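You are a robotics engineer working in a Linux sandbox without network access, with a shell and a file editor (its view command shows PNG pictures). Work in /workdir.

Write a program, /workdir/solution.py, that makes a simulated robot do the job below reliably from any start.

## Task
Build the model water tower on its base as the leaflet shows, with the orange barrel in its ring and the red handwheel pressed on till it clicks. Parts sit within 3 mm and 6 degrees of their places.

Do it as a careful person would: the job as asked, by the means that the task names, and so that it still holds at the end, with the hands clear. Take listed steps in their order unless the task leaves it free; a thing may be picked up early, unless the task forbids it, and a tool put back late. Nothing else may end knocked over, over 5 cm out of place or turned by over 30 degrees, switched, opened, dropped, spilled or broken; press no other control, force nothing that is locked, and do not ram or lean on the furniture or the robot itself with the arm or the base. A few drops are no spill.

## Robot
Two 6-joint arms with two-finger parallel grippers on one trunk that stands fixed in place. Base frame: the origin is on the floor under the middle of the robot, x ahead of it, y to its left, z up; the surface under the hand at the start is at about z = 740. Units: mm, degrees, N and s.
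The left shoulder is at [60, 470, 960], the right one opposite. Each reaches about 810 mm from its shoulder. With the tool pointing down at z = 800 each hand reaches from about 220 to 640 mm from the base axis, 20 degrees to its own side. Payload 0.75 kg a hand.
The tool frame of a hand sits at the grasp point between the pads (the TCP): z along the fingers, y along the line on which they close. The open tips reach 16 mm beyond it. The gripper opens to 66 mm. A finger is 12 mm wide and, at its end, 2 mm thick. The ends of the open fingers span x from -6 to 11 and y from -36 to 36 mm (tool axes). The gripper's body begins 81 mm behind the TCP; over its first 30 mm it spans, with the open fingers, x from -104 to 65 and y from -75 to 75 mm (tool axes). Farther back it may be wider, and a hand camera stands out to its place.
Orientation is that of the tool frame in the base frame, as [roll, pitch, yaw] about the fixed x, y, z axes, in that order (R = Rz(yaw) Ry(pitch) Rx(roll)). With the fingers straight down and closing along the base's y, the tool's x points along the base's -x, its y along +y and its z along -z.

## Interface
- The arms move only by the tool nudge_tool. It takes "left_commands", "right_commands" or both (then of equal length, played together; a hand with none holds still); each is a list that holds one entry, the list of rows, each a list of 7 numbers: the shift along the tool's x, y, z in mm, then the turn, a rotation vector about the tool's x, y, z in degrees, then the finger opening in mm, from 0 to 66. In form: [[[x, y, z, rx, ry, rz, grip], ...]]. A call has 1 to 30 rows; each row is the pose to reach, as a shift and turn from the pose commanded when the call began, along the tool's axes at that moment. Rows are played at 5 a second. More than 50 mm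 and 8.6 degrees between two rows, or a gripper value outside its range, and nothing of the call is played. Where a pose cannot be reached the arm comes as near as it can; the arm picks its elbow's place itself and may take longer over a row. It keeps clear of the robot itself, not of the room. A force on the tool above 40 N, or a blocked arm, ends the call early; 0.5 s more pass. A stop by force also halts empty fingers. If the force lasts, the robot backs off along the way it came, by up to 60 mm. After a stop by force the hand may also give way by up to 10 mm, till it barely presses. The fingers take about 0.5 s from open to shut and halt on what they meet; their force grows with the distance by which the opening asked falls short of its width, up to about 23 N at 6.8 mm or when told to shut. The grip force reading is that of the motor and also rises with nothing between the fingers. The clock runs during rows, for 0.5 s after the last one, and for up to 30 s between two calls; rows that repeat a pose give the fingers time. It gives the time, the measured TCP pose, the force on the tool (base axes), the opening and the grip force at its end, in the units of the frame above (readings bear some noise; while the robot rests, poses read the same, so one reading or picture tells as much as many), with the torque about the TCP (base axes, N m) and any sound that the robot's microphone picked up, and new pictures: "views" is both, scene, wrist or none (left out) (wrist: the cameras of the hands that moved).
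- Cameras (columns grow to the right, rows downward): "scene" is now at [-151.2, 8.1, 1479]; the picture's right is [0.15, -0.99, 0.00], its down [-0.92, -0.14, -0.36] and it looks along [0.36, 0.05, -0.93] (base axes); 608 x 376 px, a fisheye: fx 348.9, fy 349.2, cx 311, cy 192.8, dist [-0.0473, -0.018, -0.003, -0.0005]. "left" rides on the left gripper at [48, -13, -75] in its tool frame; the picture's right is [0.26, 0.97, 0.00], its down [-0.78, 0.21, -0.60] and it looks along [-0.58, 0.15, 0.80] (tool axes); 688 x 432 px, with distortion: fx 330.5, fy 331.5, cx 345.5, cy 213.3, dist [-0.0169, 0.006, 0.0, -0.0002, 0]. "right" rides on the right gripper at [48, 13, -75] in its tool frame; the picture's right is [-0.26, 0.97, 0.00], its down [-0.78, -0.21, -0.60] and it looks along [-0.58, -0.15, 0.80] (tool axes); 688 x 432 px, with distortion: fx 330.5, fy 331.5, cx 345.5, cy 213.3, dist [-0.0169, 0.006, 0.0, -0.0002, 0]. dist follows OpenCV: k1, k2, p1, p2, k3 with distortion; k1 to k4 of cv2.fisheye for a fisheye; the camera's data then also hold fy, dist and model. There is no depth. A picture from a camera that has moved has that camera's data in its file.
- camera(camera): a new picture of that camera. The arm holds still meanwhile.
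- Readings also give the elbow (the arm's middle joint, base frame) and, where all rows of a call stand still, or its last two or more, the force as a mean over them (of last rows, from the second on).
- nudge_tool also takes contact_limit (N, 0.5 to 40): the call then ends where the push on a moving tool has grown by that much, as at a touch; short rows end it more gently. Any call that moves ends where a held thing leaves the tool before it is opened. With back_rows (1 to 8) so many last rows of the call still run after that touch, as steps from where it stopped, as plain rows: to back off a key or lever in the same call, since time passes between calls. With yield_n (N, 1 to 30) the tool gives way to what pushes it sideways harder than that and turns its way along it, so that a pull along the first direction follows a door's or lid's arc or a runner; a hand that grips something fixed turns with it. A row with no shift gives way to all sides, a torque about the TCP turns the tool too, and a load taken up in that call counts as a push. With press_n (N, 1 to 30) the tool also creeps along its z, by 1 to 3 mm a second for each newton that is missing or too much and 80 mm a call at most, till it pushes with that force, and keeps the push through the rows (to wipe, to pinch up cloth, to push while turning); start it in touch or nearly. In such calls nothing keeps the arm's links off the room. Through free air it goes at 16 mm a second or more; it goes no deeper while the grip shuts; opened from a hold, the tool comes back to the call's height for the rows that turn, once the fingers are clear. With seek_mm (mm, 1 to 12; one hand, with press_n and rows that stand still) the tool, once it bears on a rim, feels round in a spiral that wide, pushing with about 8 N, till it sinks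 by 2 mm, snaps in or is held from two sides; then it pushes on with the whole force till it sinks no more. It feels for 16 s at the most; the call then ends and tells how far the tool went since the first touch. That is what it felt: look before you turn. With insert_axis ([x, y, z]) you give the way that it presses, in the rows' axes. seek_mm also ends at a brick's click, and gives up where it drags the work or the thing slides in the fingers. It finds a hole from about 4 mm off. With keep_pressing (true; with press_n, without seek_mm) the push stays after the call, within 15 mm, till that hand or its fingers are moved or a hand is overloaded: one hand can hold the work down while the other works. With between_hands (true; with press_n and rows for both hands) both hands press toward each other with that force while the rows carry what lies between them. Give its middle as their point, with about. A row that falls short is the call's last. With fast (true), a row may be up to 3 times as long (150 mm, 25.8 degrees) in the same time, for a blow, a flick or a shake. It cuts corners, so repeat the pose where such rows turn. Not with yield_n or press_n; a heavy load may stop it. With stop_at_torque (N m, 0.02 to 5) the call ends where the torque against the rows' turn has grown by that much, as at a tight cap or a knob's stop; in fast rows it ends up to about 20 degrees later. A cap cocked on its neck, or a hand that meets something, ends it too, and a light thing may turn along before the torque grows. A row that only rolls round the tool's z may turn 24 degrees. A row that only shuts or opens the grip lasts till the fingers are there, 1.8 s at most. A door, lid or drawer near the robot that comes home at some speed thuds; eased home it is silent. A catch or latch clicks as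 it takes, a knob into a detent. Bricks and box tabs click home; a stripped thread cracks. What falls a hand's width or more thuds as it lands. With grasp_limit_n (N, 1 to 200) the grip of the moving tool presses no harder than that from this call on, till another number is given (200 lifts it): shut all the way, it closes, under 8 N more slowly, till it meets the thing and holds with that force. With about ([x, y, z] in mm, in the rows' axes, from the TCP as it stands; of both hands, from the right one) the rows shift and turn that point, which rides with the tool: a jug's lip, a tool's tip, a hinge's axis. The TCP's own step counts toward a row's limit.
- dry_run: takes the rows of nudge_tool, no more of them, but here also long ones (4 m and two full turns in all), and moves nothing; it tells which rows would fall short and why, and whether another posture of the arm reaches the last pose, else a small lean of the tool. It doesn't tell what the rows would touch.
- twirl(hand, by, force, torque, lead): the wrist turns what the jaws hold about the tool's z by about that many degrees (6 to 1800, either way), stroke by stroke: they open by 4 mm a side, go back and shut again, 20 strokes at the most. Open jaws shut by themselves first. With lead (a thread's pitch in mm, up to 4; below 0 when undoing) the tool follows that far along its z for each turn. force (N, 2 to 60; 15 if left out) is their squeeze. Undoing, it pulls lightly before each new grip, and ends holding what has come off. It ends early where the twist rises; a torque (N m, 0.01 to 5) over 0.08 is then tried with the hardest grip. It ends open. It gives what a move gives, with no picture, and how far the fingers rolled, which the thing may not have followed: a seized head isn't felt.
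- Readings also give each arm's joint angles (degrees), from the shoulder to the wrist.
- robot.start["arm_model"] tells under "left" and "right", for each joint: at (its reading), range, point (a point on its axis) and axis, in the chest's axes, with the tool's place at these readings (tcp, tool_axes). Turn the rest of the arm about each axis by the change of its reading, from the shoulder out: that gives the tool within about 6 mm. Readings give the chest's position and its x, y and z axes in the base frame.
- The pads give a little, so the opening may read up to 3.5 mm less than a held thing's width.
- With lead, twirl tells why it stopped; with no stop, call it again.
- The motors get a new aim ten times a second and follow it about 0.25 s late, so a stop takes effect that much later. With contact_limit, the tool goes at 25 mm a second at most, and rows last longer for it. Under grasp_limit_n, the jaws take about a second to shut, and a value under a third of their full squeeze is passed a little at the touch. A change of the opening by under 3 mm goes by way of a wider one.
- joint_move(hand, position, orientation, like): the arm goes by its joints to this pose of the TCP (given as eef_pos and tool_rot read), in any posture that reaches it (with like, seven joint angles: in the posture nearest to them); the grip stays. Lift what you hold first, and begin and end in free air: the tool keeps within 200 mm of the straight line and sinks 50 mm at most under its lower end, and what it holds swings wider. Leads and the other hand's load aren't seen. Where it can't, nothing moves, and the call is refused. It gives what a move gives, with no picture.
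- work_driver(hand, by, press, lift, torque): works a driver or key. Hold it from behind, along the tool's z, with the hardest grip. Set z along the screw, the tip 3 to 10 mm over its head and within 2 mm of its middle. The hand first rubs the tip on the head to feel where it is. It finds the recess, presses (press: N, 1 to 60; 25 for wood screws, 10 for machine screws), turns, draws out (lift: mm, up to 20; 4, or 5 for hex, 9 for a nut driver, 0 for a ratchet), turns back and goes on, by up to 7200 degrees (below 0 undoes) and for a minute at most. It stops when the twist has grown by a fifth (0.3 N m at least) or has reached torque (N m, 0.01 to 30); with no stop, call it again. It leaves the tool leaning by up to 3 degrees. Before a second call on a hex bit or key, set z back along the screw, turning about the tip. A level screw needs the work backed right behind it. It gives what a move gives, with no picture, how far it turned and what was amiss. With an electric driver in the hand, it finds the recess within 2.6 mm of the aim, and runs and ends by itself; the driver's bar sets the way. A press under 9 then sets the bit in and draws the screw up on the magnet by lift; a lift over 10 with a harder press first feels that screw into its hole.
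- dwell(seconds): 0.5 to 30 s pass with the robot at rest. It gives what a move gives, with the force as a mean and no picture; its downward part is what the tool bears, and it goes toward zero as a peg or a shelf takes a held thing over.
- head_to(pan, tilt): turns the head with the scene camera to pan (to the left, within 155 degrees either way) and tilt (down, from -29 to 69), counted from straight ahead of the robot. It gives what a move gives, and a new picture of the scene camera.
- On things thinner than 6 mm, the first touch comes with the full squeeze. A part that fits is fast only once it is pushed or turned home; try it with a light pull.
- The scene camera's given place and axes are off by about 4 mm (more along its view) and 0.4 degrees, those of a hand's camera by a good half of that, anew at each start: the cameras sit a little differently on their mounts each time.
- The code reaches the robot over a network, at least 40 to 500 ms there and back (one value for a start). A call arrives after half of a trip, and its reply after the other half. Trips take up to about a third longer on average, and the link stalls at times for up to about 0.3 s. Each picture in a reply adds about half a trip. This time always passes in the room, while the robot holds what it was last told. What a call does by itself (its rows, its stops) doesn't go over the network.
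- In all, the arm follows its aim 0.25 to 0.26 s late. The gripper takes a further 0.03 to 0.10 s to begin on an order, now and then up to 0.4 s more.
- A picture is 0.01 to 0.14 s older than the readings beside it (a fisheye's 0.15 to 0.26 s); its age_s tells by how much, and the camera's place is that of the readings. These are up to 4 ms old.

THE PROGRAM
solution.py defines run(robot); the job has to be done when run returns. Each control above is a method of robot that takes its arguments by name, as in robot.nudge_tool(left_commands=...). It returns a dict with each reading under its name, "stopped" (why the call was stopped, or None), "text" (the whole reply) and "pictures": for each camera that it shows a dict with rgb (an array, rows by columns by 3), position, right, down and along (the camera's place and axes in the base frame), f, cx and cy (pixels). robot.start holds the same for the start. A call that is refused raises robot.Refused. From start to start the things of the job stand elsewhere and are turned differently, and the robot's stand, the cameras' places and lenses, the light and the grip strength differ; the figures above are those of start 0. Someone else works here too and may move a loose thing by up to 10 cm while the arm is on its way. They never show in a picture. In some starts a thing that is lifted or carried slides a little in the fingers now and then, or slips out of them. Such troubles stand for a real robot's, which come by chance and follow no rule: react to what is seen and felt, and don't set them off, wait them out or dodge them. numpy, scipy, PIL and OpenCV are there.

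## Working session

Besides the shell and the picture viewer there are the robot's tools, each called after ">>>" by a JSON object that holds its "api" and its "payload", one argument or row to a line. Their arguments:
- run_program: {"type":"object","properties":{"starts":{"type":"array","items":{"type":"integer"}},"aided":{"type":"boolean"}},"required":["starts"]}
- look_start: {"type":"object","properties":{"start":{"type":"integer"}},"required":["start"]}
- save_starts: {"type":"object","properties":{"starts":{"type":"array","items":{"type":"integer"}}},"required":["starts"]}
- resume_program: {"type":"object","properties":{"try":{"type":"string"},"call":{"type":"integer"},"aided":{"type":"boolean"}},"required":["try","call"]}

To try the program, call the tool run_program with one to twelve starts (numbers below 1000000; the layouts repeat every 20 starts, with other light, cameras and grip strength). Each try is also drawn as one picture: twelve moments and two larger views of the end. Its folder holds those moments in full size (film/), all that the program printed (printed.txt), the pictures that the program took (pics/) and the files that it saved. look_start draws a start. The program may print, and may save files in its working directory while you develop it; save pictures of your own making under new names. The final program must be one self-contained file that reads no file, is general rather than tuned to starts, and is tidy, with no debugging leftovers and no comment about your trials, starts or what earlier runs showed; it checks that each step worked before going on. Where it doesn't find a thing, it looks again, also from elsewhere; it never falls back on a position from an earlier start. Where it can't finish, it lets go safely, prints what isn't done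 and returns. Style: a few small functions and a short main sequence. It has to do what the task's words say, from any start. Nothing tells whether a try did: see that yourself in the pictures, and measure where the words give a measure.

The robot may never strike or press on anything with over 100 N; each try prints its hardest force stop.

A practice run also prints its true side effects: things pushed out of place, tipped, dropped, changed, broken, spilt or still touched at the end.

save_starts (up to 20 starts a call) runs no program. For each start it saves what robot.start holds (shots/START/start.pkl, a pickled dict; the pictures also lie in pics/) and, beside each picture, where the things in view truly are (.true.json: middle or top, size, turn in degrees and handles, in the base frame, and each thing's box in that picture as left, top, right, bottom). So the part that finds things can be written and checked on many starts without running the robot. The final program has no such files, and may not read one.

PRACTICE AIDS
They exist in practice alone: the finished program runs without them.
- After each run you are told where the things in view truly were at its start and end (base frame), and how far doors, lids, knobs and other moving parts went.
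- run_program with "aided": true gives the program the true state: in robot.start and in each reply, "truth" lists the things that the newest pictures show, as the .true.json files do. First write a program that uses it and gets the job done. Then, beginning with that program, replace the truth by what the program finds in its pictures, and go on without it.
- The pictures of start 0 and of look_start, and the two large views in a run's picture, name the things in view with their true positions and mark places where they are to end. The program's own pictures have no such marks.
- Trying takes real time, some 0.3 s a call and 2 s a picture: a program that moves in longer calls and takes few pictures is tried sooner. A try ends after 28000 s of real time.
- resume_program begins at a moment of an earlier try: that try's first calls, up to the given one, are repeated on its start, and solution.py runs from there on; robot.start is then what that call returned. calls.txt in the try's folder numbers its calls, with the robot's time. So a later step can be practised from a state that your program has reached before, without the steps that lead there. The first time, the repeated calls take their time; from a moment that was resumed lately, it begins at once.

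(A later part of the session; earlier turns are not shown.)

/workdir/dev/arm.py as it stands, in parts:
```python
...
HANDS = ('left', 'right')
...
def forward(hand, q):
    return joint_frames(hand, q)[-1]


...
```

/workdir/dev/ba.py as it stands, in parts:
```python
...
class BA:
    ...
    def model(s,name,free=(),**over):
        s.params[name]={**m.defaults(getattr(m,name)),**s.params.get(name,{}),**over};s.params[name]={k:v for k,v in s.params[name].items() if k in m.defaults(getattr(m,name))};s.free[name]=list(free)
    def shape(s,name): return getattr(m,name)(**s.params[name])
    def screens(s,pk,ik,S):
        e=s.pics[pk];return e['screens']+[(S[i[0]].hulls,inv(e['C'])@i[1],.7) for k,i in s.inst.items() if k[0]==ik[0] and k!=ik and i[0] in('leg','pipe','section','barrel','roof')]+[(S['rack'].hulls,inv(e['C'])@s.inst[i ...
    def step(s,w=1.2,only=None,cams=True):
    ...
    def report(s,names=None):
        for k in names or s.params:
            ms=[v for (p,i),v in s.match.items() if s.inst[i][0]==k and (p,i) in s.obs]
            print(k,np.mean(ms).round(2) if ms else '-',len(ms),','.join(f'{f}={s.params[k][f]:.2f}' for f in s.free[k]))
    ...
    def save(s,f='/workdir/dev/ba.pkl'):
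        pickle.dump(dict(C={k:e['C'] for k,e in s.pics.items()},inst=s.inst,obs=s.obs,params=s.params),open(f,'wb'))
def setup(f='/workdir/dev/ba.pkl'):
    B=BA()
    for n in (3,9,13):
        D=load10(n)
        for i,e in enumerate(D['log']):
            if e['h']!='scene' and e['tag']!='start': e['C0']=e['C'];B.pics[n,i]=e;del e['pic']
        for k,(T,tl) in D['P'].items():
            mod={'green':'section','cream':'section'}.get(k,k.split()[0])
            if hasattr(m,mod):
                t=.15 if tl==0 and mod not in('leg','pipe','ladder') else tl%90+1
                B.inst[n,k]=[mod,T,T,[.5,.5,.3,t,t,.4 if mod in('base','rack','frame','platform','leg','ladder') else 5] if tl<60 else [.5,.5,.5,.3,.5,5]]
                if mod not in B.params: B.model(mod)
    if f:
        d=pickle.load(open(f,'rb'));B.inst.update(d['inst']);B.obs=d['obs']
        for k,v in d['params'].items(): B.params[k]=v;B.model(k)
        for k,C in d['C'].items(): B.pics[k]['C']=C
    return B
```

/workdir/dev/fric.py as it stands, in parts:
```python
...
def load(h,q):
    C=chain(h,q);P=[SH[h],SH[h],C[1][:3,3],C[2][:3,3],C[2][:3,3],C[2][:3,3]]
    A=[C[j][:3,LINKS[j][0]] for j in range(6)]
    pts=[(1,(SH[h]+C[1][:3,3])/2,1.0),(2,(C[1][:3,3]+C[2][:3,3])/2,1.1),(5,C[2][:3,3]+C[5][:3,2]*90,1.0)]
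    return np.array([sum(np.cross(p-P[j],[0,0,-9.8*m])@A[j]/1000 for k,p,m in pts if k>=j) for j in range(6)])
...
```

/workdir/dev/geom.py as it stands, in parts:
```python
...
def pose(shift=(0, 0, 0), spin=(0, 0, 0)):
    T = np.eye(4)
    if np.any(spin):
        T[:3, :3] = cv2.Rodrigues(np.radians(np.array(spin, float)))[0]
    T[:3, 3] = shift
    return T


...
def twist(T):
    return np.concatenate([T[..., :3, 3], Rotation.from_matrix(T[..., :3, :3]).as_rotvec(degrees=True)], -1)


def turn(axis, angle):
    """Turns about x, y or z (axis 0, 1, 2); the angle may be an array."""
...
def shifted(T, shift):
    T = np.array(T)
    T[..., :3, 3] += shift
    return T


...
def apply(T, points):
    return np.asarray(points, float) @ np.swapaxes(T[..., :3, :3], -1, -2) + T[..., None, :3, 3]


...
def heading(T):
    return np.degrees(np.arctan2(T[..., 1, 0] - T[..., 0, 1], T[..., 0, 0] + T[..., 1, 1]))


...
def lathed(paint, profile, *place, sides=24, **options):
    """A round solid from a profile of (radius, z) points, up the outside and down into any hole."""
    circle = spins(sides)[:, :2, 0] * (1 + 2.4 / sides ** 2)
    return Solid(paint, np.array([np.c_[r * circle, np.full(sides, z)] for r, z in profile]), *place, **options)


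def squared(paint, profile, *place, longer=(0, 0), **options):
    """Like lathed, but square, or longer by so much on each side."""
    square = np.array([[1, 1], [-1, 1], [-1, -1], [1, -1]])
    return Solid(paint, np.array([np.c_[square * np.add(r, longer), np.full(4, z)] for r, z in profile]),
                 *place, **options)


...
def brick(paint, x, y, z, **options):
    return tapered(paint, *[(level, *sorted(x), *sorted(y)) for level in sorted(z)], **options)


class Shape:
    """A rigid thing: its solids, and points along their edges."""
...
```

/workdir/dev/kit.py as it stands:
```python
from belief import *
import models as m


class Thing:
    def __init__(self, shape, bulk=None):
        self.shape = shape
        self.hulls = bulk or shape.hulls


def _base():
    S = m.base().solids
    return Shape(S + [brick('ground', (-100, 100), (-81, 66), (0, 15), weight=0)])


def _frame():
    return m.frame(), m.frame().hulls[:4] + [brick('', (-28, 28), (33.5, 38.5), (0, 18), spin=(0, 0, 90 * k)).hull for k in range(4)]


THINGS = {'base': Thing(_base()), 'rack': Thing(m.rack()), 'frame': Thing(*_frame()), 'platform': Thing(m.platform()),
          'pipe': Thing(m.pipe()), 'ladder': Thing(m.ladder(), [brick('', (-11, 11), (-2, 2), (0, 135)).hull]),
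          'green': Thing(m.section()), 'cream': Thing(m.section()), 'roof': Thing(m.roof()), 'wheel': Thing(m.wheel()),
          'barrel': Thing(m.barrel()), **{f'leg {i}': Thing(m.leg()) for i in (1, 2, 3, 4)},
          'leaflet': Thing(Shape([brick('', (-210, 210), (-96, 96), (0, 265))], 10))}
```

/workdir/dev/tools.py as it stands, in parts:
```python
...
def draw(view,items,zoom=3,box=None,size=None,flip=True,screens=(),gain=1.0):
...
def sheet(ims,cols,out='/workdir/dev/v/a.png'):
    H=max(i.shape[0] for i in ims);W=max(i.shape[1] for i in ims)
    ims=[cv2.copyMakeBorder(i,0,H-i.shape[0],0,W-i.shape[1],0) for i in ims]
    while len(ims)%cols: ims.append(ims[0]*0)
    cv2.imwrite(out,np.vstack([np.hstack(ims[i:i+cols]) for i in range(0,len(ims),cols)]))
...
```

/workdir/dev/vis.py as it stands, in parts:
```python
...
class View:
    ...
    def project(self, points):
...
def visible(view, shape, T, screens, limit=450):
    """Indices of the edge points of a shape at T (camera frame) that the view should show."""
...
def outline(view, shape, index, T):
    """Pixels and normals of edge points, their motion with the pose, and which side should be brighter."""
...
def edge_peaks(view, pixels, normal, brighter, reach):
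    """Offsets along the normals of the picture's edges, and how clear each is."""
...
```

View /workdir/dev/v/a.png

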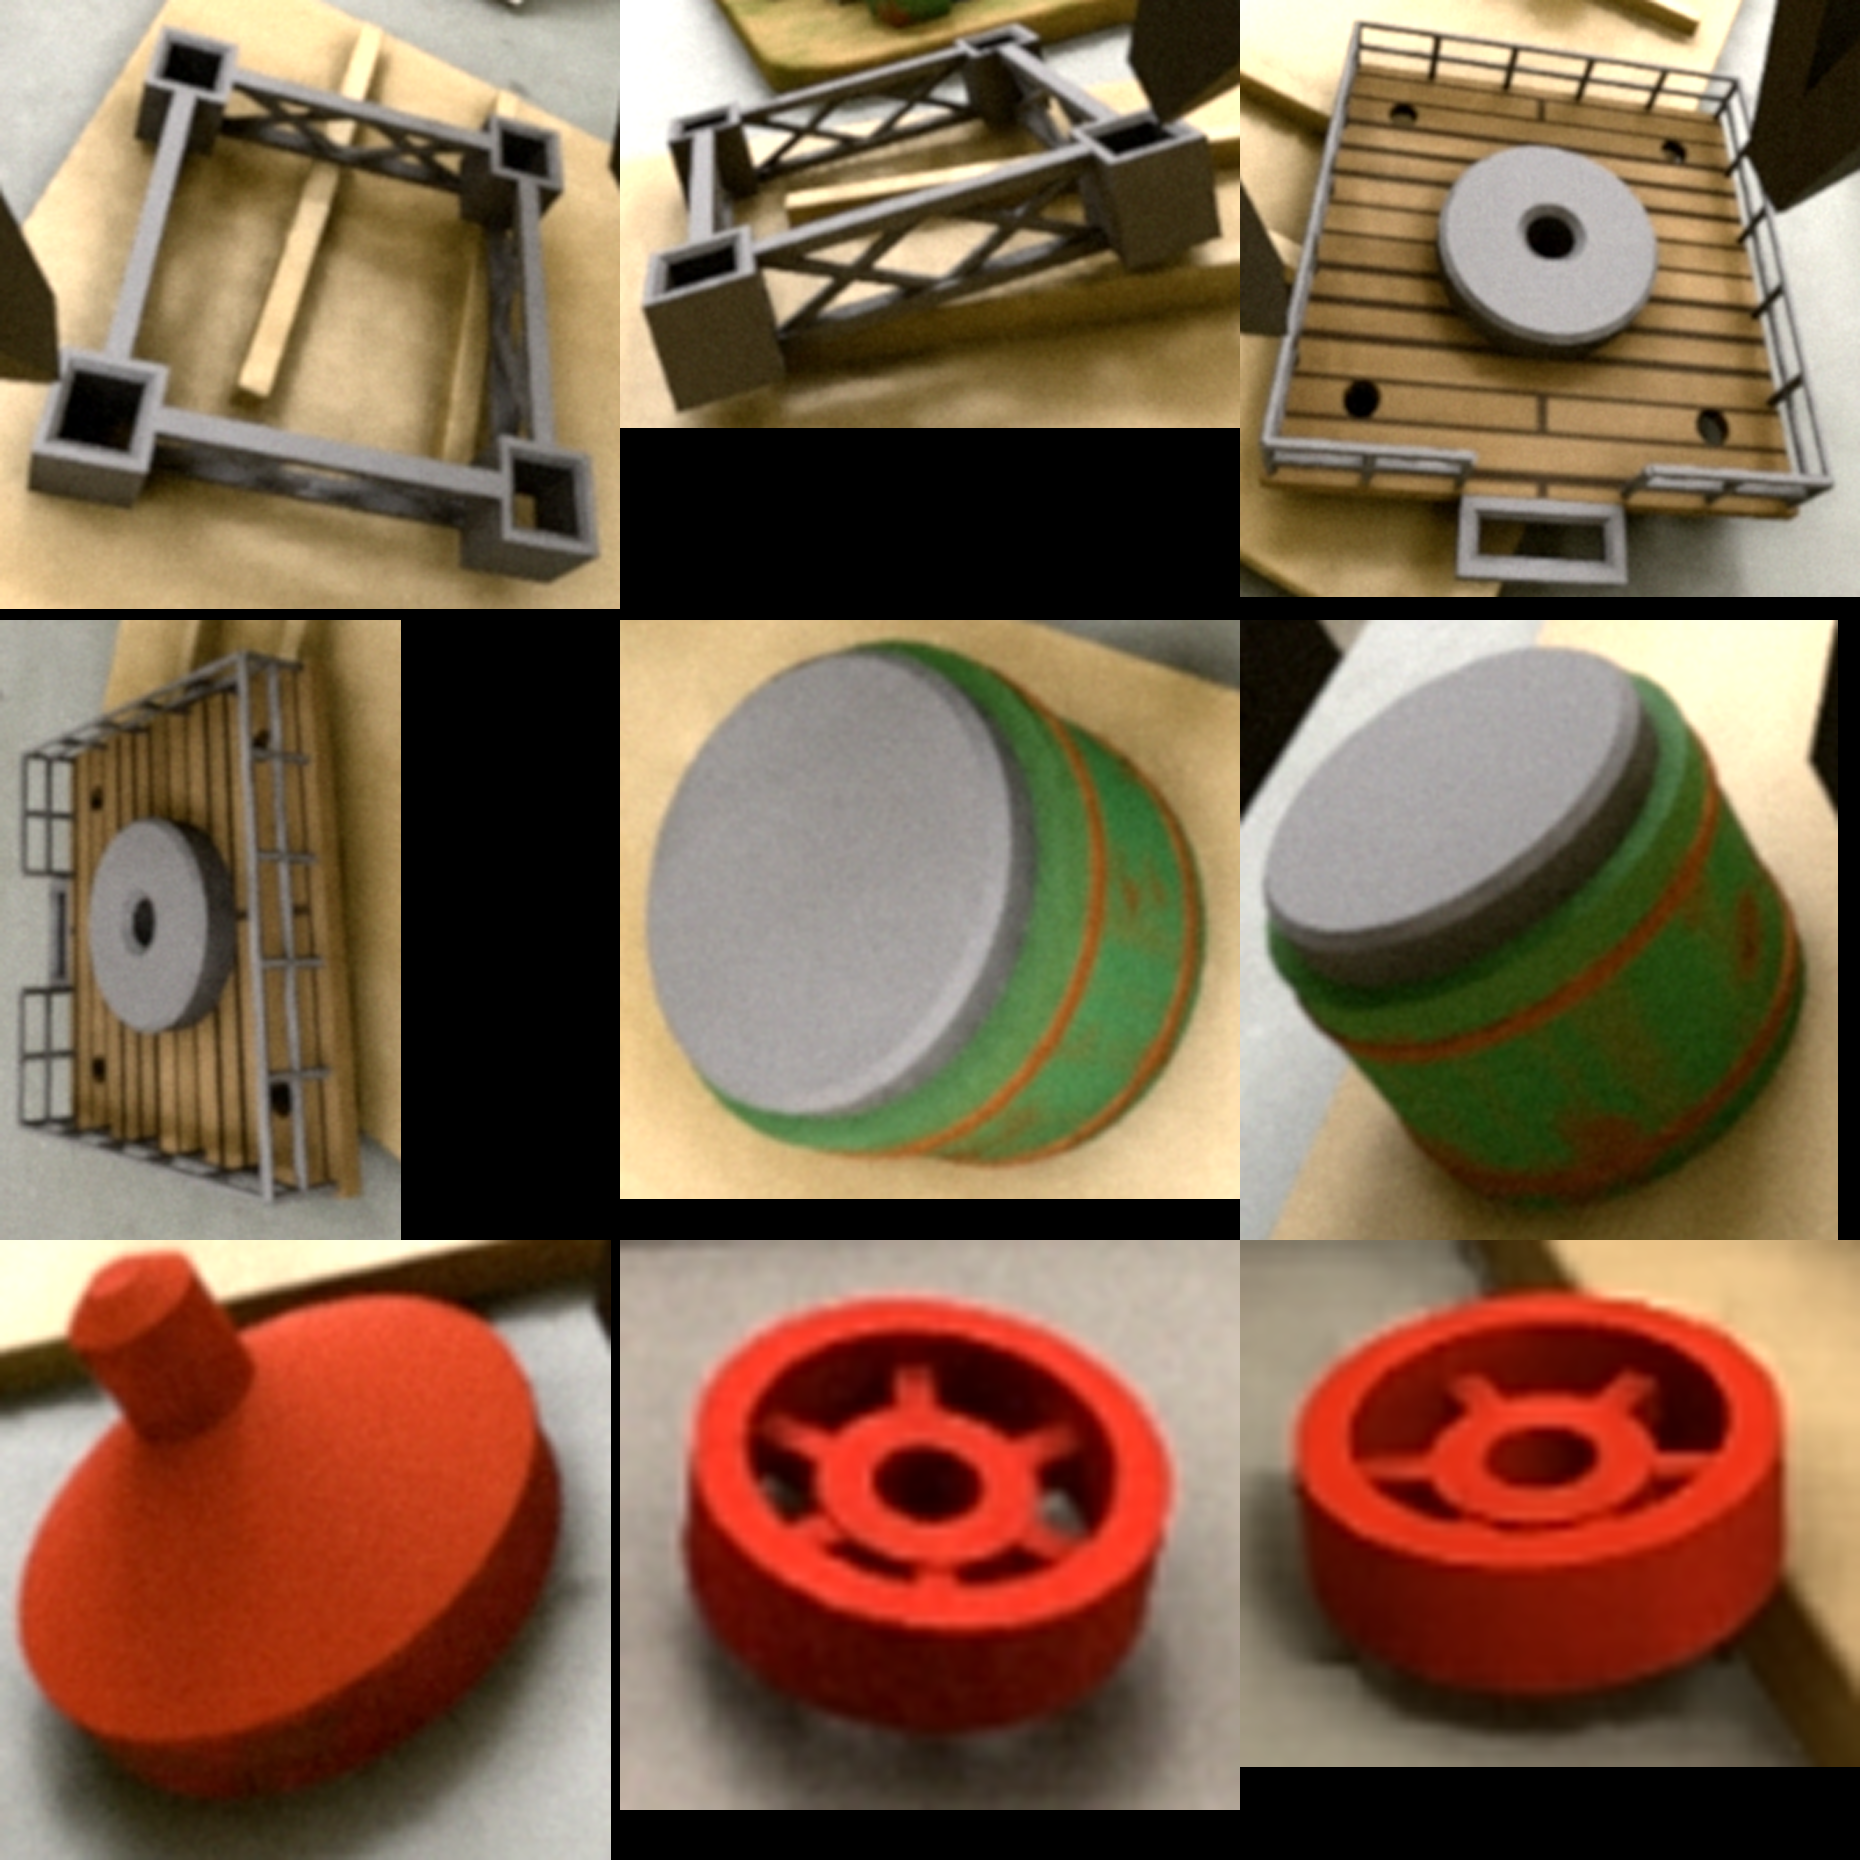

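```bash
cd /workdir/dev; cat >> models.py <<'EOF'
def frame(p=36,o=8,i=5.4,mo=6.6,H=18,t=2,u=2,v=2,ht=18):
    S=[squared('steel',[(o,0),(o,H),(mo,H),(i,H-(mo-i)),(i,0)],(x,y,0)) for x in(-p,p) for y in(-p,p)]
    for k in range(4):
        S+=[brick('steel',(o-p,p-o),(p-t,p+t),z,spin=(0,0,90*k)) for z in((0,v),(ht-u,ht))]
    return Shape(S)
def platform(w=51.5,zd=5,p=36,hr=3.3,br=22.5,zb=13,bc=1.5,bm=7,bh=5.3,bk=1.7,ly=-58.5,la=9,lo=6.3,lm=4,lh=2.5,l0=1,l1=5,zr=21.2,rt=.8,e=51,gx=16):
    S=[brick('deck',(-w,w),(-w,w),(0,zd)),lathed('steel',[(br,zd),(br,zb-bc),(br-bc,zb),(bm,zb),(bh,zb-bk),(bh,zd)],sides=32),
       squared('steel',[(lo,l0),(lo,l1),(lm,l1),(lh,l1-lm+lh),(lh,l0)],(0,ly,0),longer=(la,0))]
    S+=[lathed('hole',[(hr,zd),(hr,zd+.01)],(x,y,0),sides=12) for x in(-p,p) for y in(-p,p)]
    S+=[lathed('steel',[(rt,-e),(rt,e)],a,s,sides=8,weight=.4) for a,s in(((e,0,zr),(90,0,0)),((-e,0,zr),(90,0,0)),((0,e,zr),(0,90,0)))]+[lathed('steel',[(rt,gx),(rt,e)],(0,-e,zr),(0,s,0),sides=8,weight=.4) for s in(90,-90)]
    return Shape(S)
def section(r=27.3,h=35,br=22.5,top=43,c=1.5,b0=5,b1=27,bw=2,rb=27.8):
    return Shape([lathed('green',[(r,0),(r,h)],sides=32),lathed('steel',[(br,h),(br,top-c),(br-c,top)],sides=32)]+[lathed('rust',[(rb,b),(rb,b+bw)],sides=32,weight=.5) for b in(b0,b1)])
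def roof(r=30,h=10,kr=6,kz=27,top=41,c=3.5,cz=3):
    return Shape([lathed('red',[(r,0),(r,h),(kr,kz)],sides=32),lathed('red',[(kr,kz),(kr,top-cz),(kr-c,top)],sides=16)])
def wheel(r=14,i=11,z0=2,top=12,hr=6.3,hh=3.1,ht=9):
    return Shape([lathed('red',[(r,z0),(r,top),(i,top),(i,z0)]),lathed('red',[(hr,0),(hr,ht),(hh,ht),(hh,0)],sides=16)])
def barrel(r=10.9,top=32,c=.6):
    return Shape([lathed('orange',[(r,0),(r,top)])])
EOF
cat > ba6.py <<'EOF'
from ba import *
B=setup('ba5.pkl');B.cam_sd=np.array([.5,.5,.5,.12,.12,.12])
for e in B.pics.values(): e['C0']=e['C']
for k in('frame','platform','section','roof','wheel','barrel'): B.params[k]={}
for k in B.params: B.model(k)
for k,I in B.inst.items():
    if I[0] in('frame','platform','section','roof','wheel','barrel','ladder'):
        I[3]=np.array(I[3])+[1,1,0,0,0,0]
        if I[3][3]>2: I[3][2]=2
        if I[0]=='ladder': I[3][:3]=[6,6,.1]
        elif I[3][3]<.2: I[1]=shifted(turn(2,heading(I[1])),[*I[1][:2,3],I[2][2,3]])
only=['frame','platform','section','roof','wheel','barrel','ladder','base']
for w in (3,3,3,2.5,2.5): B.step(w,only)
B.model('frame','o i H t u v ht p'.split())
B.model('platform','w zd hr br zb bc bm bh bk ly la lo lh l0 l1 zr e gx'.split())
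B.model('section','r h br top c b0 b1 bw'.split())
B.model('roof','r h kr kz top c cz'.split())
B.model('wheel','r i z0 top hr hh ht'.split())
B.model('barrel','r top'.split())
B.model('ladder','w a b r0 dr rr c top'.split())
for w in (2.5,2.5,2.5,2,2,2,1.6,1.6,1.6,1.2,1.2,1,1,1): B.step(w,only)
B.report(only);B.save('ba6.pkl')
def gallery(B,names,cols=4,size=480):
    S={k:B.shape(k) for k in B.params};ims=[]
    for mod,count in names:
        o=sorted((norm((inv(B.pics[p]['C'])@B.inst[i][1])[:3,3])+500*(B.pics[p]['tag']!=i[1]),p,i) for p,i in B.obs if B.inst[i][0]==mod)
        for _,p,i in o[:count]:
            e=B.pics[p];T=inv(e['C'])@B.inst[i][1];P=e['view'].project(apply(T,S[mod].corners));box=np.r_[np.maximum(P.min(0)-6,0),np.minimum(P.max(0)+6,e['view'].size)].astype(int)
            ims.append(draw(e['view'],[(S[mod],T)],box=box,size=size,screens=B.screens(p,i,S),gain=1.4));cv2.putText(ims[-1],f'{p} {B.match.get((p,i),0):.2f}',(3,14),0,.45,(0,255,255))
    sheet(ims,cols)
gallery(B,[('frame',3),('platform',4),('section',3),('roof',2),('wheel',2),('ladder',2)])
EOF
time python ba6.py; sed -n '/^def gallery/,/sheet(ims,cols)/p' ba6.py >> ba.py
```

```text
frame 0.62 15 o=8.22,i=5.48,H=17.69,t=2.03,u=0.06,v=2.57,ht=17.61,p=35.92
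platform 0.48 10 w=51.78,zd=4.38,hr=3.56,br=24.50,zb=13.41,bc=-0.09,bm=5.65,bh=5.66,bk=0.50,ly=-58.51,la=8.93,lo=6.57,lh=3.39,l0=2.62,l1=4.36,zr=19.91,e=51.03,gx=15.43
section 0.63 22 r=27.99,h=36.06,br=24.74,top=43.04,c=1.51,b0=3.18,b1=27.48,bw=2.91
roof 0.7 12 r=29.85,h=9.16,kr=6.98,kz=23.82,top=39.90,c=4.11,cz=3.05
wheel 0.85 16 r=13.99,i=10.86,z0=4.94,top=12.87,hr=3.45,hh=3.10,ht=9.00
barrel 0.74 15 r=10.63,top=31.56
ladder 0.57 37 w=9.54,a=1.41,b=2.09,r0=11.07,dr=7.72,rr=1.21,c=0.95,top=135.82
base 0.73 46 
real	0m24.922s
user	0m23.932s
sys	0m1.155s
```

View /workdir/dev/v/a.png

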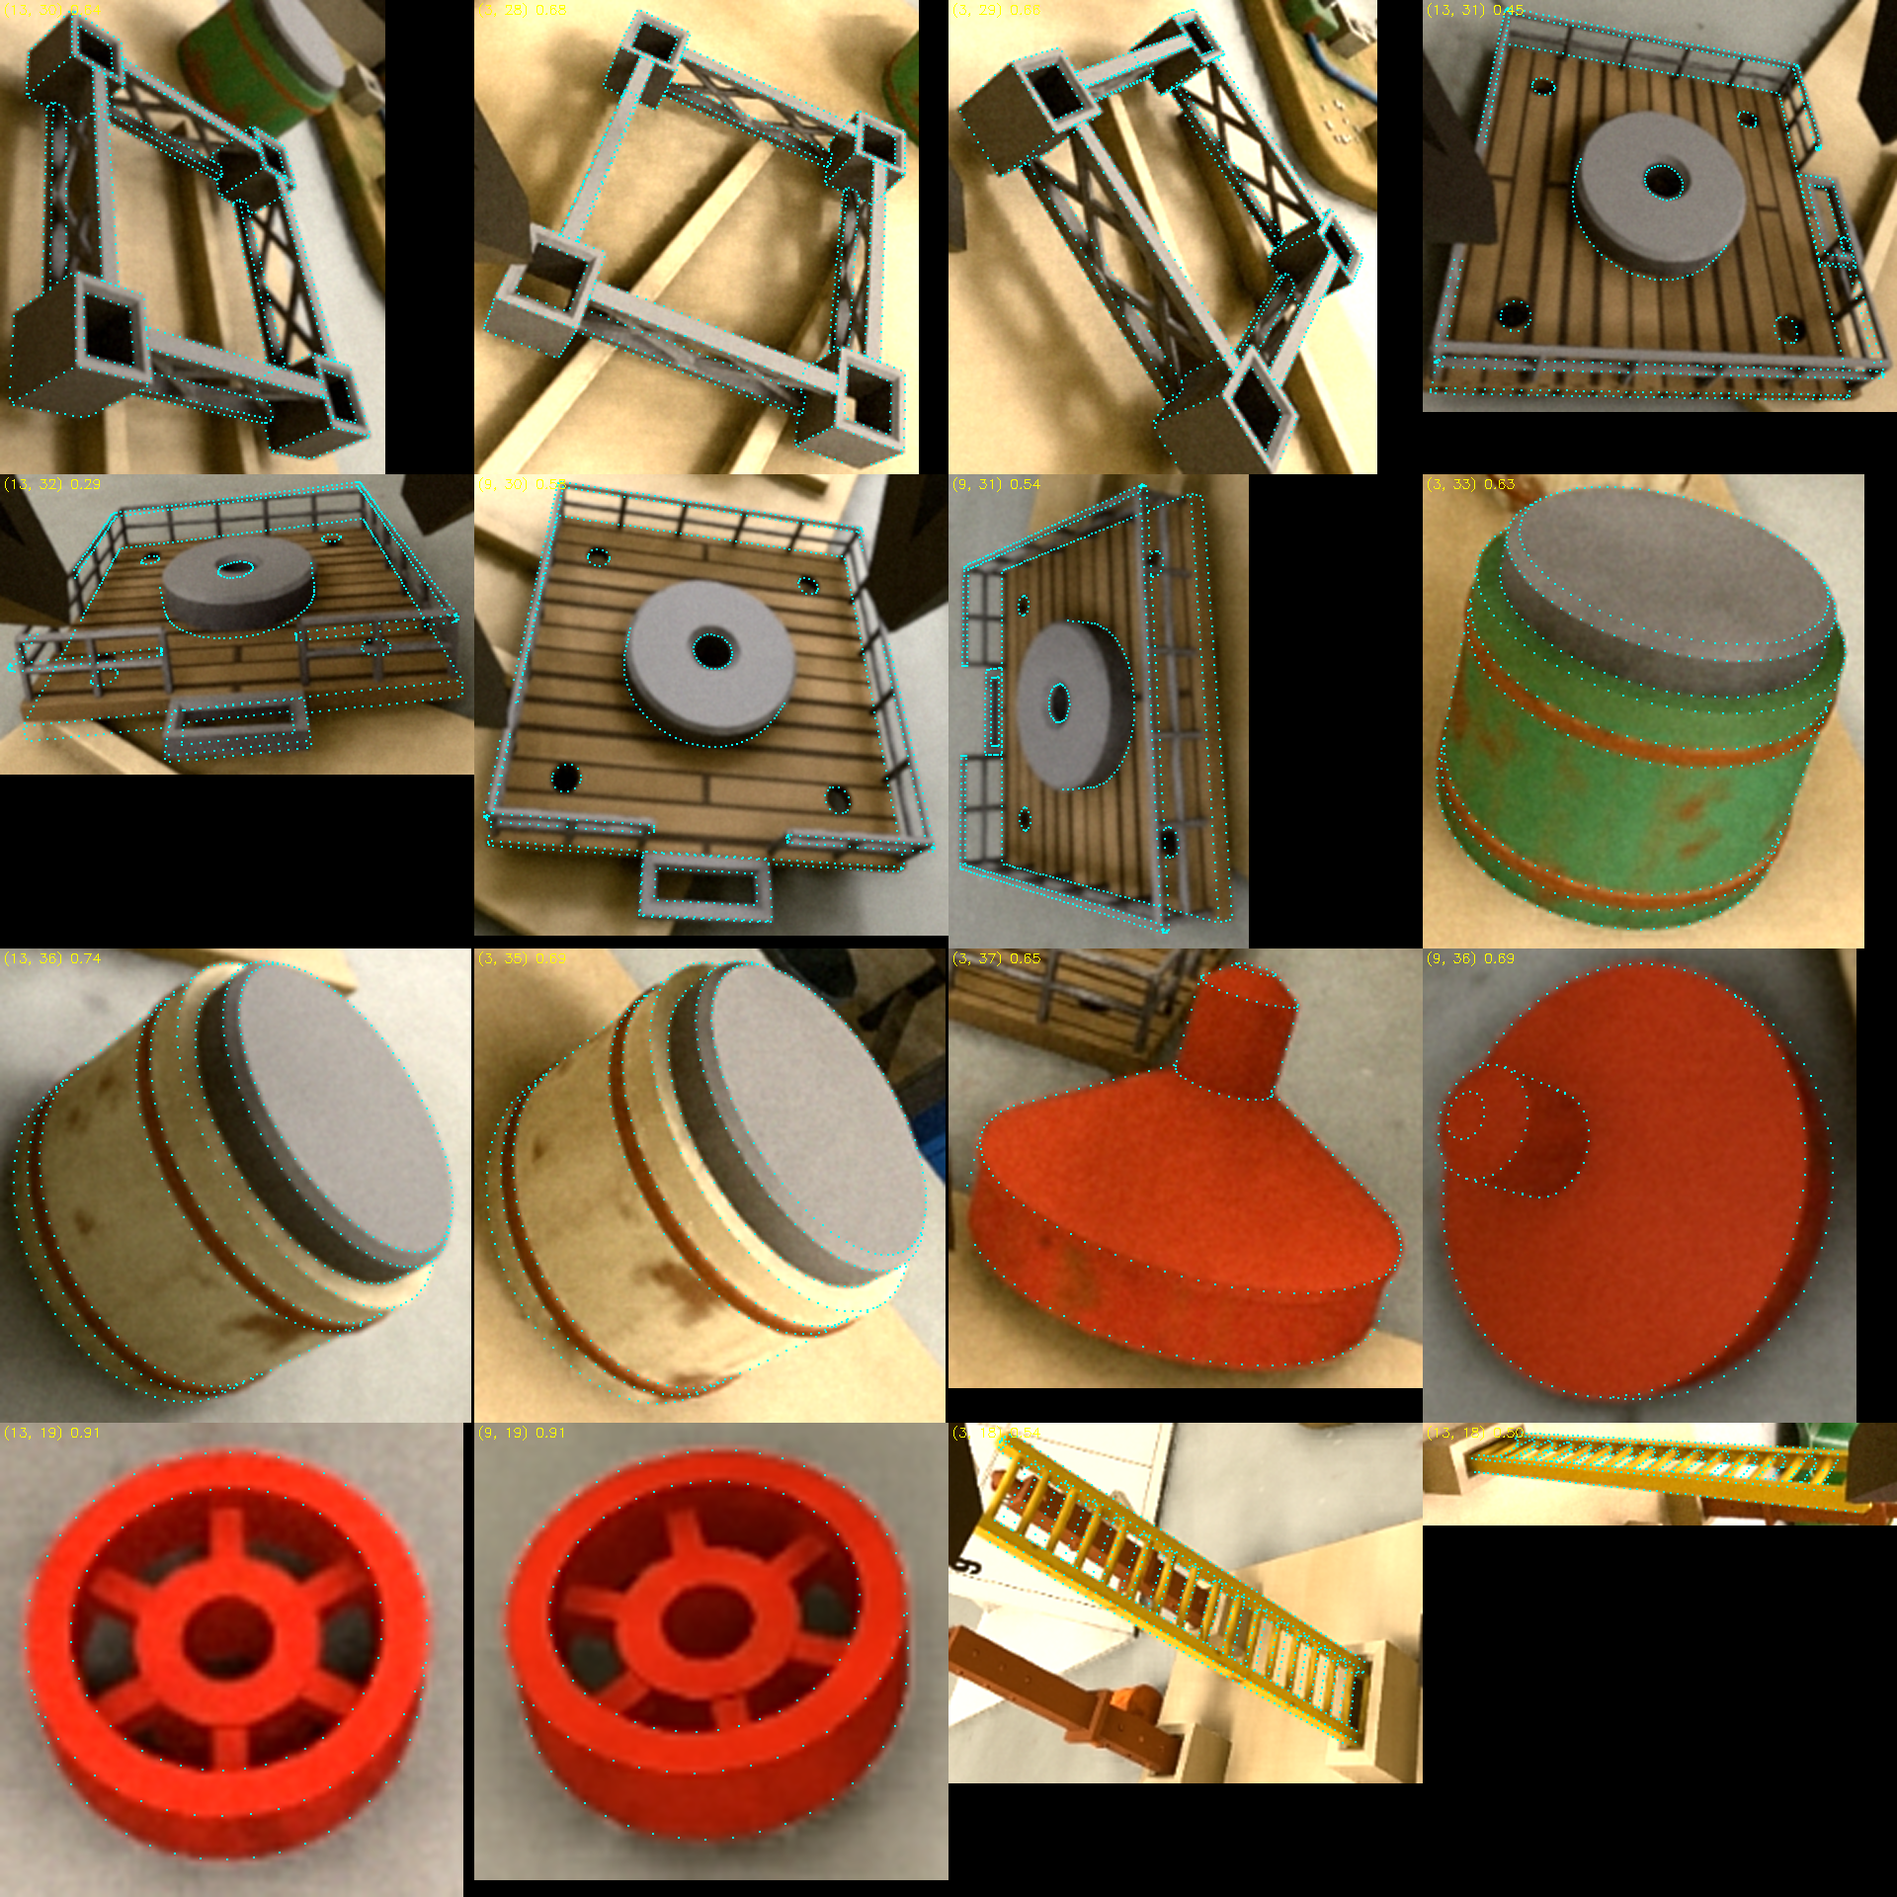

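```bash
cd /workdir/dev; cat >> models.py <<'EOF'
def roof(rs=28,r=30,h0=8,h=9.2,kr=7,kz=24,top=40.5,c=4,cz=3):
    return Shape([lathed('red',[(rs,0),(rs,h0)],sides=32),lathed('red',[(r,h),(kr,kz)],sides=32),lathed('red',[(kr,kz),(kr,top-cz),(kr-c,top)],sides=16)])
def wheel(r=14,i=10.9,z0=4,top=12,hr=6.3,hh=3.1,ht=9):
    return Shape([lathed('red',[(r,z0),(r,top),(i,top),(i,ht-1),(hr,ht-1),(hr,ht),(hh,ht),(hh,0)])])
def ladder(w=9.5,a=1.45,b=2.05,top=135,r0=10,dr=7.8,rr=1.1,c=1,n=16):
    return Shape([squared('yellow',[(a-c+.05,0),(a,c),(a,top-c),(a-c+.05,top)],(x,0,0),longer=(0,b-a)) for x in(-w,w)]+[lathed('yellow',[(rr,a-w),(rr,w-a)],(0,0,r0+dr*i),(0,90,0),sides=8,weight=.5) for i in range(int(n))])
EOF
cat > ba7.py <<'EOF'
from ba import *
B=setup('ba6.pkl');B.cam_sd=np.array([.5,.5,.5,.12,.12,.12])
for e in B.pics.values(): e['C0']=e['C']
for k in('platform','roof','wheel','ladder'): B.params[k]={}
for k in B.params: B.model(k)
B.model('platform',br=24.7,w=51.8,zr=20.5);B.model('frame',u=2)
S={k:B.shape(k) for k in B.params}
for ik,I in B.inst.items():
    if I[0]=='platform':
        for pk in sorted((p for p,i in B.obs if i==ik),key=lambda p:B.pics[p]['tag']=='platform')[::-1][:1]:
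            e=B.pics[pk];T,_,mt,_=fit(e['view'],S[I[0]],inv(e['C'])@I[1],np.diag([3,3,3,4,4,2.])**2,e['screens'],starts=[pose(spin=(a,b,0)) for a in(-4,0,4) for b in(-4,0,4)]);I[1]=e['C']@T;print(ik,pk,mt,twist(inv(I[2])@I[1]))
res=[]
for dr in (7,7.25,7.5,7.75,8,8.25):
  for r1 in np.arange(124,133,1.):
    L=m.ladder(dr=dr,r0=r1-15*dr);ms=[]
    for pk,ik in B.obs:
        if ik[1]=='ladder' and pk[1] in(17,18,14):
            e=B.pics[pk];T=inv(e['C'])@B.inst[ik][1];idx=visible(e['view'],L,T,e['screens']);idx=idx[L.owner[idx]>1]
            if len(idx)>20:
                px,n,J,br=outline(e['view'],L,idx,T);off,cl=edge_peaks(e['view'],px,n,br*0,3);ms.append((cl*np.exp(-.5*off**2)).max(1).mean())
    res.append((np.mean(ms).round(3),dr,r1))
print(sorted(res)[::-1][:4]);_,dr,r1=max(res)
B.model('ladder',dr=dr,r0=r1-15*dr)
only=['frame','platform','section','roof','wheel','barrel','ladder','base']
for w in (2.5,2.5,2): B.step(w,only)
B.model('frame','o i H t v ht p'.split())
B.model('platform','w zd hr br zb bh ly la lo lh l0 l1 zr e gx'.split())
B.model('section','r h br top c b0 b1 bw'.split())
B.model('roof','rs r h kr kz top c cz'.split())
B.model('wheel','r i z0 top hr hh ht'.split())
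B.model('barrel','r top'.split())
B.model('ladder','w a b r0 dr rr top'.split())
for w in (2,2,2,1.6,1.6,1.6,1.2,1.2,1,1,1): B.step(w,only)
B.report(only);B.save('ba7.pkl')
for k,i in B.inst.items():
    if i[0] in only[:-1]: print(k,twist(inv(i[2])@i[1]))
gallery(B,[('platform',5),('roof',2),('wheel',2),('ladder',2),('barrel',1)],size=450)
EOF
time python ba7.py
```

```text
(3, 'platform') (3, 30) 0.28833545646820424 [ 1.71  6.06 -5.88 -0.54  2.04 -0.99]
(9, 'platform') (9, 31) 0.39547477055721136 [ 0.42 -0.03 -0.09 -0.18  0.09 -0.33]
(13, 'platform') (13, 32) 0.3771678041556455 [ 2.45 -1.5   0.05 -7.78  3.77 -0.07]
[(np.float64(0.437), 7.25, np.float64(130.0)), (np.float64(0.378), 7.5, np.float64(131.0)), (np.float64(0.374), 7, np.float64(129.0)), (np.float64(0.369), 7.5, np.float64(124.0))]
frame 0.58 15 o=8.22,i=5.48,H=17.67,t=2.01,v=2.60,ht=17.59,p=35.94
platform 0.42 10 w=51.95,zd=3.94,hr=3.64,br=24.88,zb=14.29,bh=5.44,ly=-58.14,la=8.58,lo=6.61,lh=3.71,l0=-0.07,l1=3.96,zr=20.19,e=49.77,gx=15.03
section 0.64 22 r=27.96,h=35.97,br=24.71,top=42.95,c=1.51,b0=3.16,b1=27.43,bw=2.91
roof 0.73 12 rs=29.94,r=30.01,h=8.10,kr=6.97,kz=22.65,top=38.75,c=4.10,cz=3.05
wheel 0.8 16 r=13.99,i=10.86,z0=5.04,top=12.96,hr=6.49,hh=3.19,ht=10.77
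barrel 0.75 15 r=10.64,top=31.59
ladder 0.63 37 w=9.53,a=1.43,b=2.09,r0=21.77,dr=7.25,rr=1.04,top=136.49
base 0.73 46 
(3, 'frame') [-2.03 -0.99  0.12 -0.14  0.14 -0.01]
(3, 'platform') [ 2.92  8.08 -1.51  0.11 -0.26 -0.02]
(3, 'ladder') [ 0.15 -4.93 -0.04 -3.39 -0.04 -0.08]
(3, 'green') [ 1.62 -1.63  0.99 -0.09 -0.01  2.11]
(3, 'cream') [-1.52  1.36  1.01  0.08  0.1  -1.92]
(3, 'roof') [-3.49 -0.21  3.72  2.55 13.77  1.09]
(3, 'barrel') [ 0.08  0.43 -0.17 -0.02  0.8  -3.36]
(3, 'wheel') [ 0.8   1.33  0.09 13.6  -1.82  2.62]
(9, 'frame') [ 1.14 -1.19  0.35 -5.64 -3.17 -0.19]
(9, 'platform') [-0.11  0.38  0.93  0.06 -0.09 -0.17]
(9, 'ladder') [ 0.52 -4.15 -0.02 -3.32 -0.13  0.22]
(9, 'green') [-0.11  0.38  0.49  0.08 -0.08 -3.29]
(9, 'cream') [-0.26 -0.06 -0.19 -0.12 -0.   -2.21]
(9, 'roof') [-0.21 -0.31  1.77  0.07  0.18 -2.33]
(9, 'barrel') [-0.42  0.89  0.66  0.13  0.6  -1.04]
(9, 'wheel') [-0.24  0.57 -0.08 -0.07  0.02 -2.72]
(13, 'frame') [ 1.05 -1.39  0.01  0.02 -0.03 -0.08]
(13, 'platform') [ 0.85 -0.35  0.46 -6.67  3.69 -0.39]
(13, 'ladder') [ 0.31 -4.66  0.06 -3.33 -0.07  0.07]
(13, 'green') [-0.76 -0.95  0.93  0.17  0.24  0.23]
(13, 'cream') [-1.97  0.86  0.29  0.   -0.    0.34]
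(13, 'roof') [-1.5  -1.74  1.52  0.07  0.07 -0.68]
(13, 'barrel') [ 0.63 -0.12 -0.04 -0.14 -0.02  1.86]
(13, 'wheel') [ 0.67 -0.54  0.08  0.04 -0.01  2.03]
real	0m20.797s
user	0m19.854s
sys	0m1.163s
```

View /workdir/dev/v/a.png

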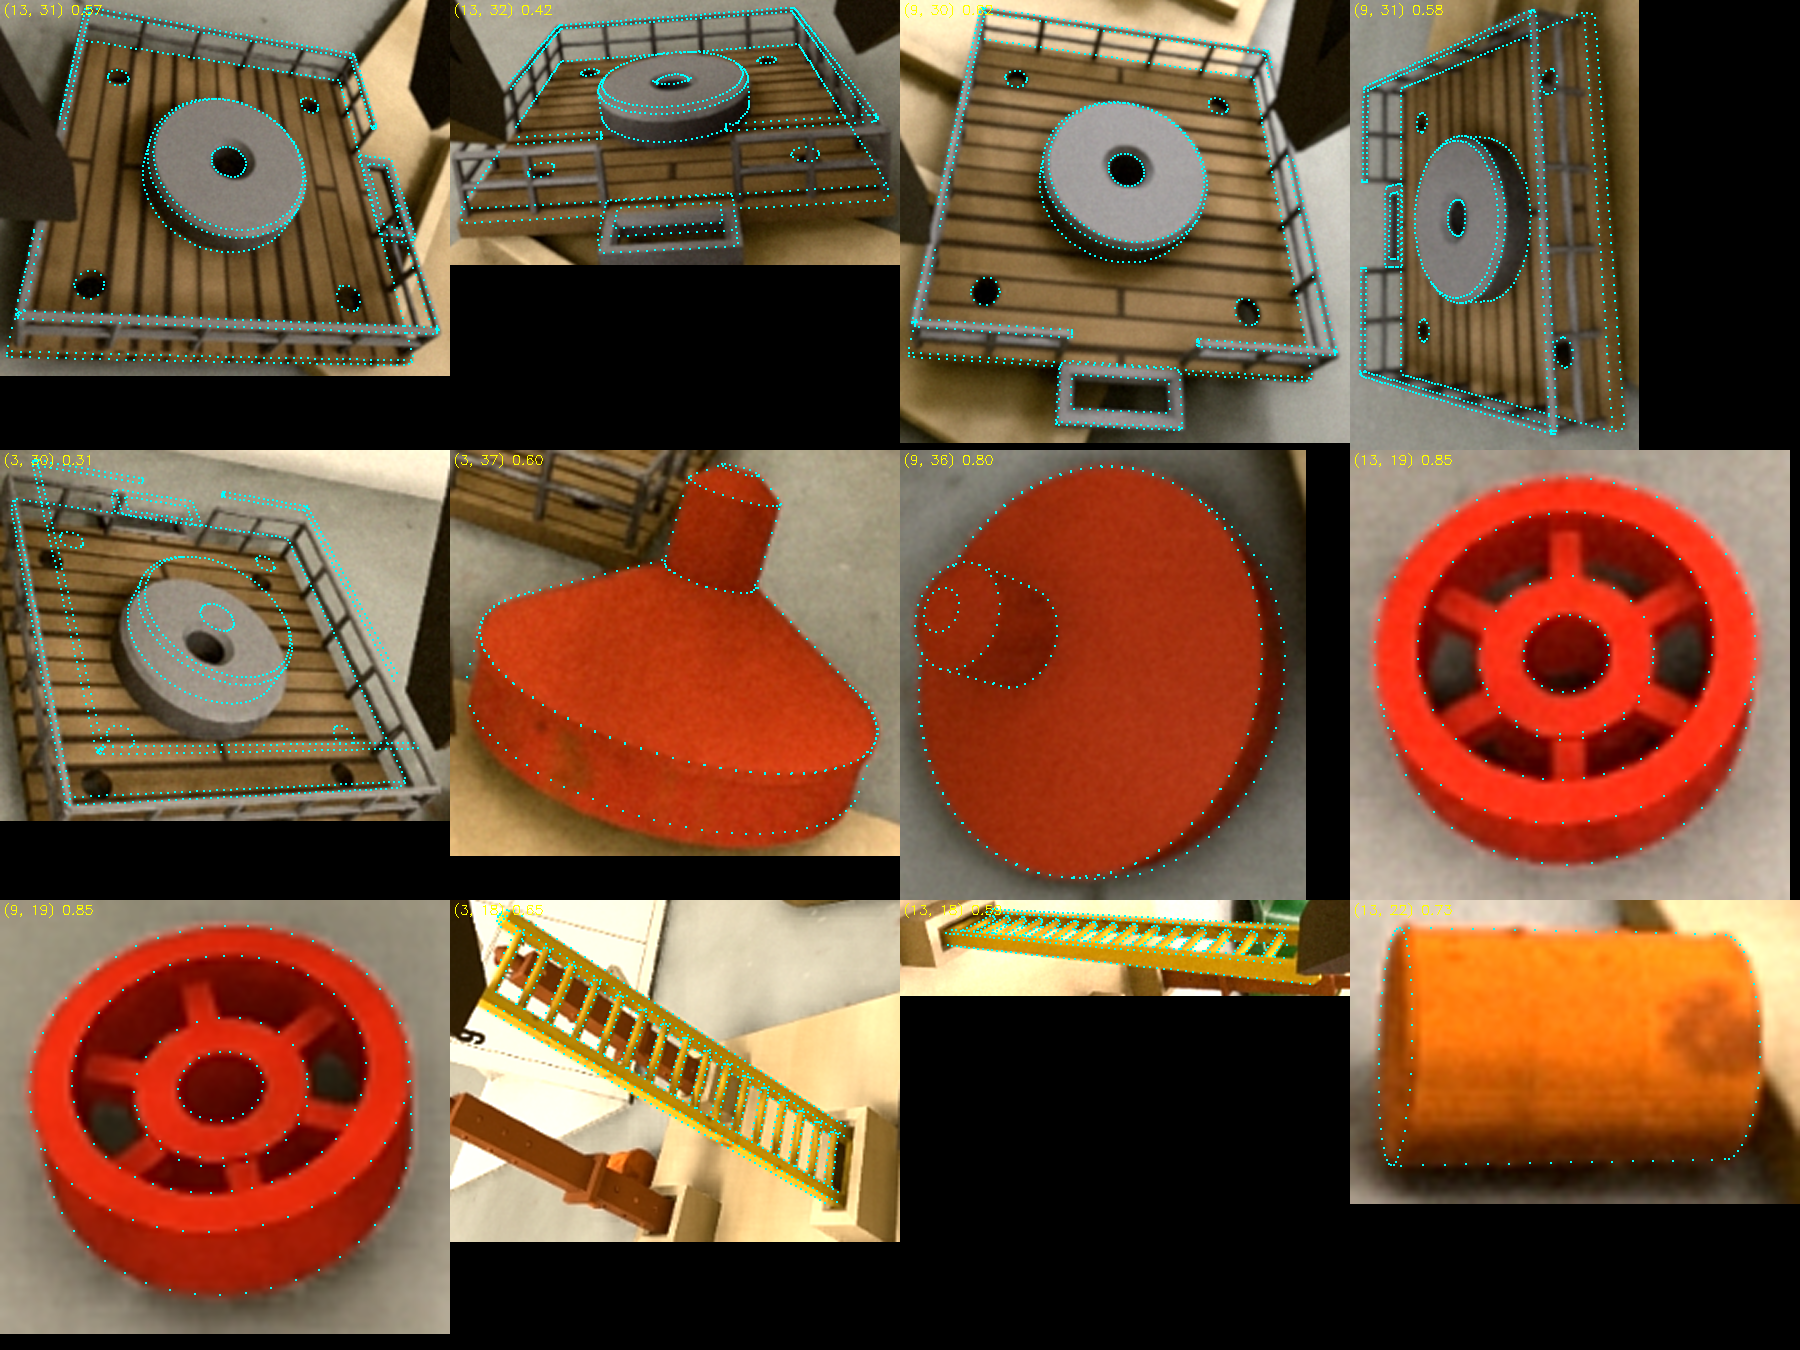

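```bash
cd /workdir/dev
python - <<'EOF'
import pickle,json
from tools import *
from arm import *
D=pickle.load(open('/workdir/runs/011_start13/log.pkl','rb'))
for h in HANDS:
    L=[e for e in D['log'] if e['tag']=='stair'];c=np.array([e['cmd'][h] for e in L]);q=np.array([e['q'][h] for e in L]);e=q-c-D['band'][h][0]
    print(h,'band',D['band'][h][1])
    segs=[(10,20),(42,60),(82,100)]
    print(' mean',*[e[a:b].mean(0) for a,b in segs])
    d=np.vstack([np.diff(e[a:b],axis=0) for a,b in segs]);print(' sd',np.vstack([e[a:b]-e[a:b].mean(0) for a,b in segs]).std(0),'step sd',d.std(0),'zero share',(abs(np.vstack([np.diff(q[a:b],axis=0) for a,b in segs]))<.03).mean(0))
    P=forward(h,q)[:,:3,3]-forward(h,c)[:,:3,3];dP=np.vstack([np.diff(P[a:b],axis=0) for a,b in segs]);print(' tcp step sd',dP.std(0),'median',np.median(abs(dP),0))
    print(' corr',np.corrcoef(d.T)[np.triu_indices(6,1)])
    print(e[42:60,0]);print(e[42:60,4])
    F=np.array([e['f'][h] for e in L]);print(' force',*[F[a:b].mean(0) for a,b in segs],np.diff(F,axis=0).std(0))
for n in range(20):
    t={x['name']:x for c in ('scene','left','right') for x in json.load(open(f'/workdir/shots/{n}/pics/000_{c}.true.json'))['things']}
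    print(n,*[(k.split()[-1],*map(int,t[k]['centre'][:2]),int(t[k]['yaw'])) for k in('tower base','water tower leaflet','girder board','tank board') if k in t])
EOF
```

```text
left band [0.15 0.98 0.43 0.1  0.15 0.1 ]
 mean [ 0.01 -1.05 -0.13 -0.13 -0.13  0.1 ] [0.09 1.07 0.08 0.08 0.32 0.11] [-0.04 -1.03 -0.05 -0.09 -0.16  0.06]
 sd [0.06 0.1  0.1  0.25 0.14 0.32] step sd [0.05 0.1  0.09 0.24 0.17 0.36] zero share [0.49 0.21 0.16 0.28 0.19 0.19]
 tcp step sd [0.47 0.42 0.97] median [0.24 0.28 0.72]
 corr [-0.16  0.26 -0.51 -0.17  0.44 -0.53  0.1   0.67 -0.14 -0.05 -0.6  -0.01 -0.12 -0.9   0.07]
[0.07 0.06 0.11 0.16 0.11 0.15 0.17 0.18 0.07 0.06 0.12 0.03 0.01 0.08 0.04 0.06 0.01 0.09]
[0.26 0.17 0.21 0.17 0.37 0.2  0.31 0.26 0.24 0.28 0.3  0.36 0.38 0.53 0.56 0.37 0.47 0.4 ]
 force [-0.27  0.14  1.59] [ 1.28 -0.87 -2.26] [-0.74  0.15  1.39] [1.66 1.36 1.21]
right band [0.15 0.93 0.39 0.1  0.15 0.1 ]
 mean [ 0.01 -1.   -0.16 -0.13 -0.29  0.26] [ 0.15  1.02 -0.1   0.15  0.23 -0.08] [-0.08 -0.97 -0.2  -0.12 -0.2  -0.04]
 sd [0.08 0.1  0.12 0.17 0.18 0.27] step sd [0.04 0.12 0.09 0.13 0.15 0.14] zero share [0.53 0.33 0.21 0.42 0.09 0.4 ]
 tcp step sd [0.48 0.43 0.91] median [0.23 0.23 0.67]
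 corr [ 0.    0.37 -0.4  -0.11  0.7  -0.44 -0.08  0.65  0.11 -0.09 -0.53  0.21 -0.12 -0.62  0.09]
[0.22 0.17 0.15 0.2  0.13 0.14 0.12 0.12 0.13 0.06 0.08 0.09 0.13 0.2  0.16 0.17 0.21 0.24]
[ 0.09 -0.07 -0.27 -0.07  0.23 -0.03  0.03  0.2   0.46  0.14  0.11  0.3   0.43  0.18  0.47  0.61  0.64  0.61]
 force [-0.11 -0.25  1.01] [ 0.5   0.93 -2.17] [ 0.11 -0.08  1.44] [1.88 1.52 1.33]
0 ('base', 412, -24, -164) ('board', 450, -289, -86)
1 ('base', 531, 25, 3) ('board', 505, -310, -90)
2 ('base', 508, -89, -180) ('board', 455, 167, -89) ('board', 443, -373, -90)
3 ('base', 394, -76, -105) ('board', 405, 190, -90) ('board', 410, -362, -90)
4 ('base', 498, -5, -8) ('board', 512, -311, -90)
5 ('base', 549, -39, 170) ('board', 534, 225, -96) ('board', 514, -298, -87)
6 ('base', 438, -17, -92) ('board', 405, 240, -90) ('board', 405, -310, -90)
7 ('base', 535, -9, -87) ('board', 495, -297, -91)
8 ('base', 487, -1, 20) ('board', 505, -310, -90)
9 ('base', 493, -30, -72) ('leaflet', 721, -52, -89) ('board', 455, -310, -90)
10 ('base', 457, -93, -89) ('board', 405, 190, -90) ('board', 405, -360, -90)
11 ('base', 546, -43, -175) ('board', 499, 221, -92) ('board', 498, -308, -89)
12 ('base', 451, -14, 45) ('board', 493, -319, -87)
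13 ('base', 340, -18, -180) ('leaflet', 682, 73, -85) ('board', 405, 240, -90)
14 ('base', 526, -27, -93) ('board', 527, 244, -93) ('board', 508, -332, -86)
15 ('base', 452, -22, -97) ('board', 505, 240, -90) ('board', 505, -310, -90)
16 ('base', 506, -1, -81) ('board', 460, -297, -84)
17 ('base', 547, -27, -178) ('board', 505, -310, -90)
18 ('base', 467, -58, 1) ('board', 495, -316, -88)
19 ('base', 475, -9, -33) ('board', 455, -310, -90)
```

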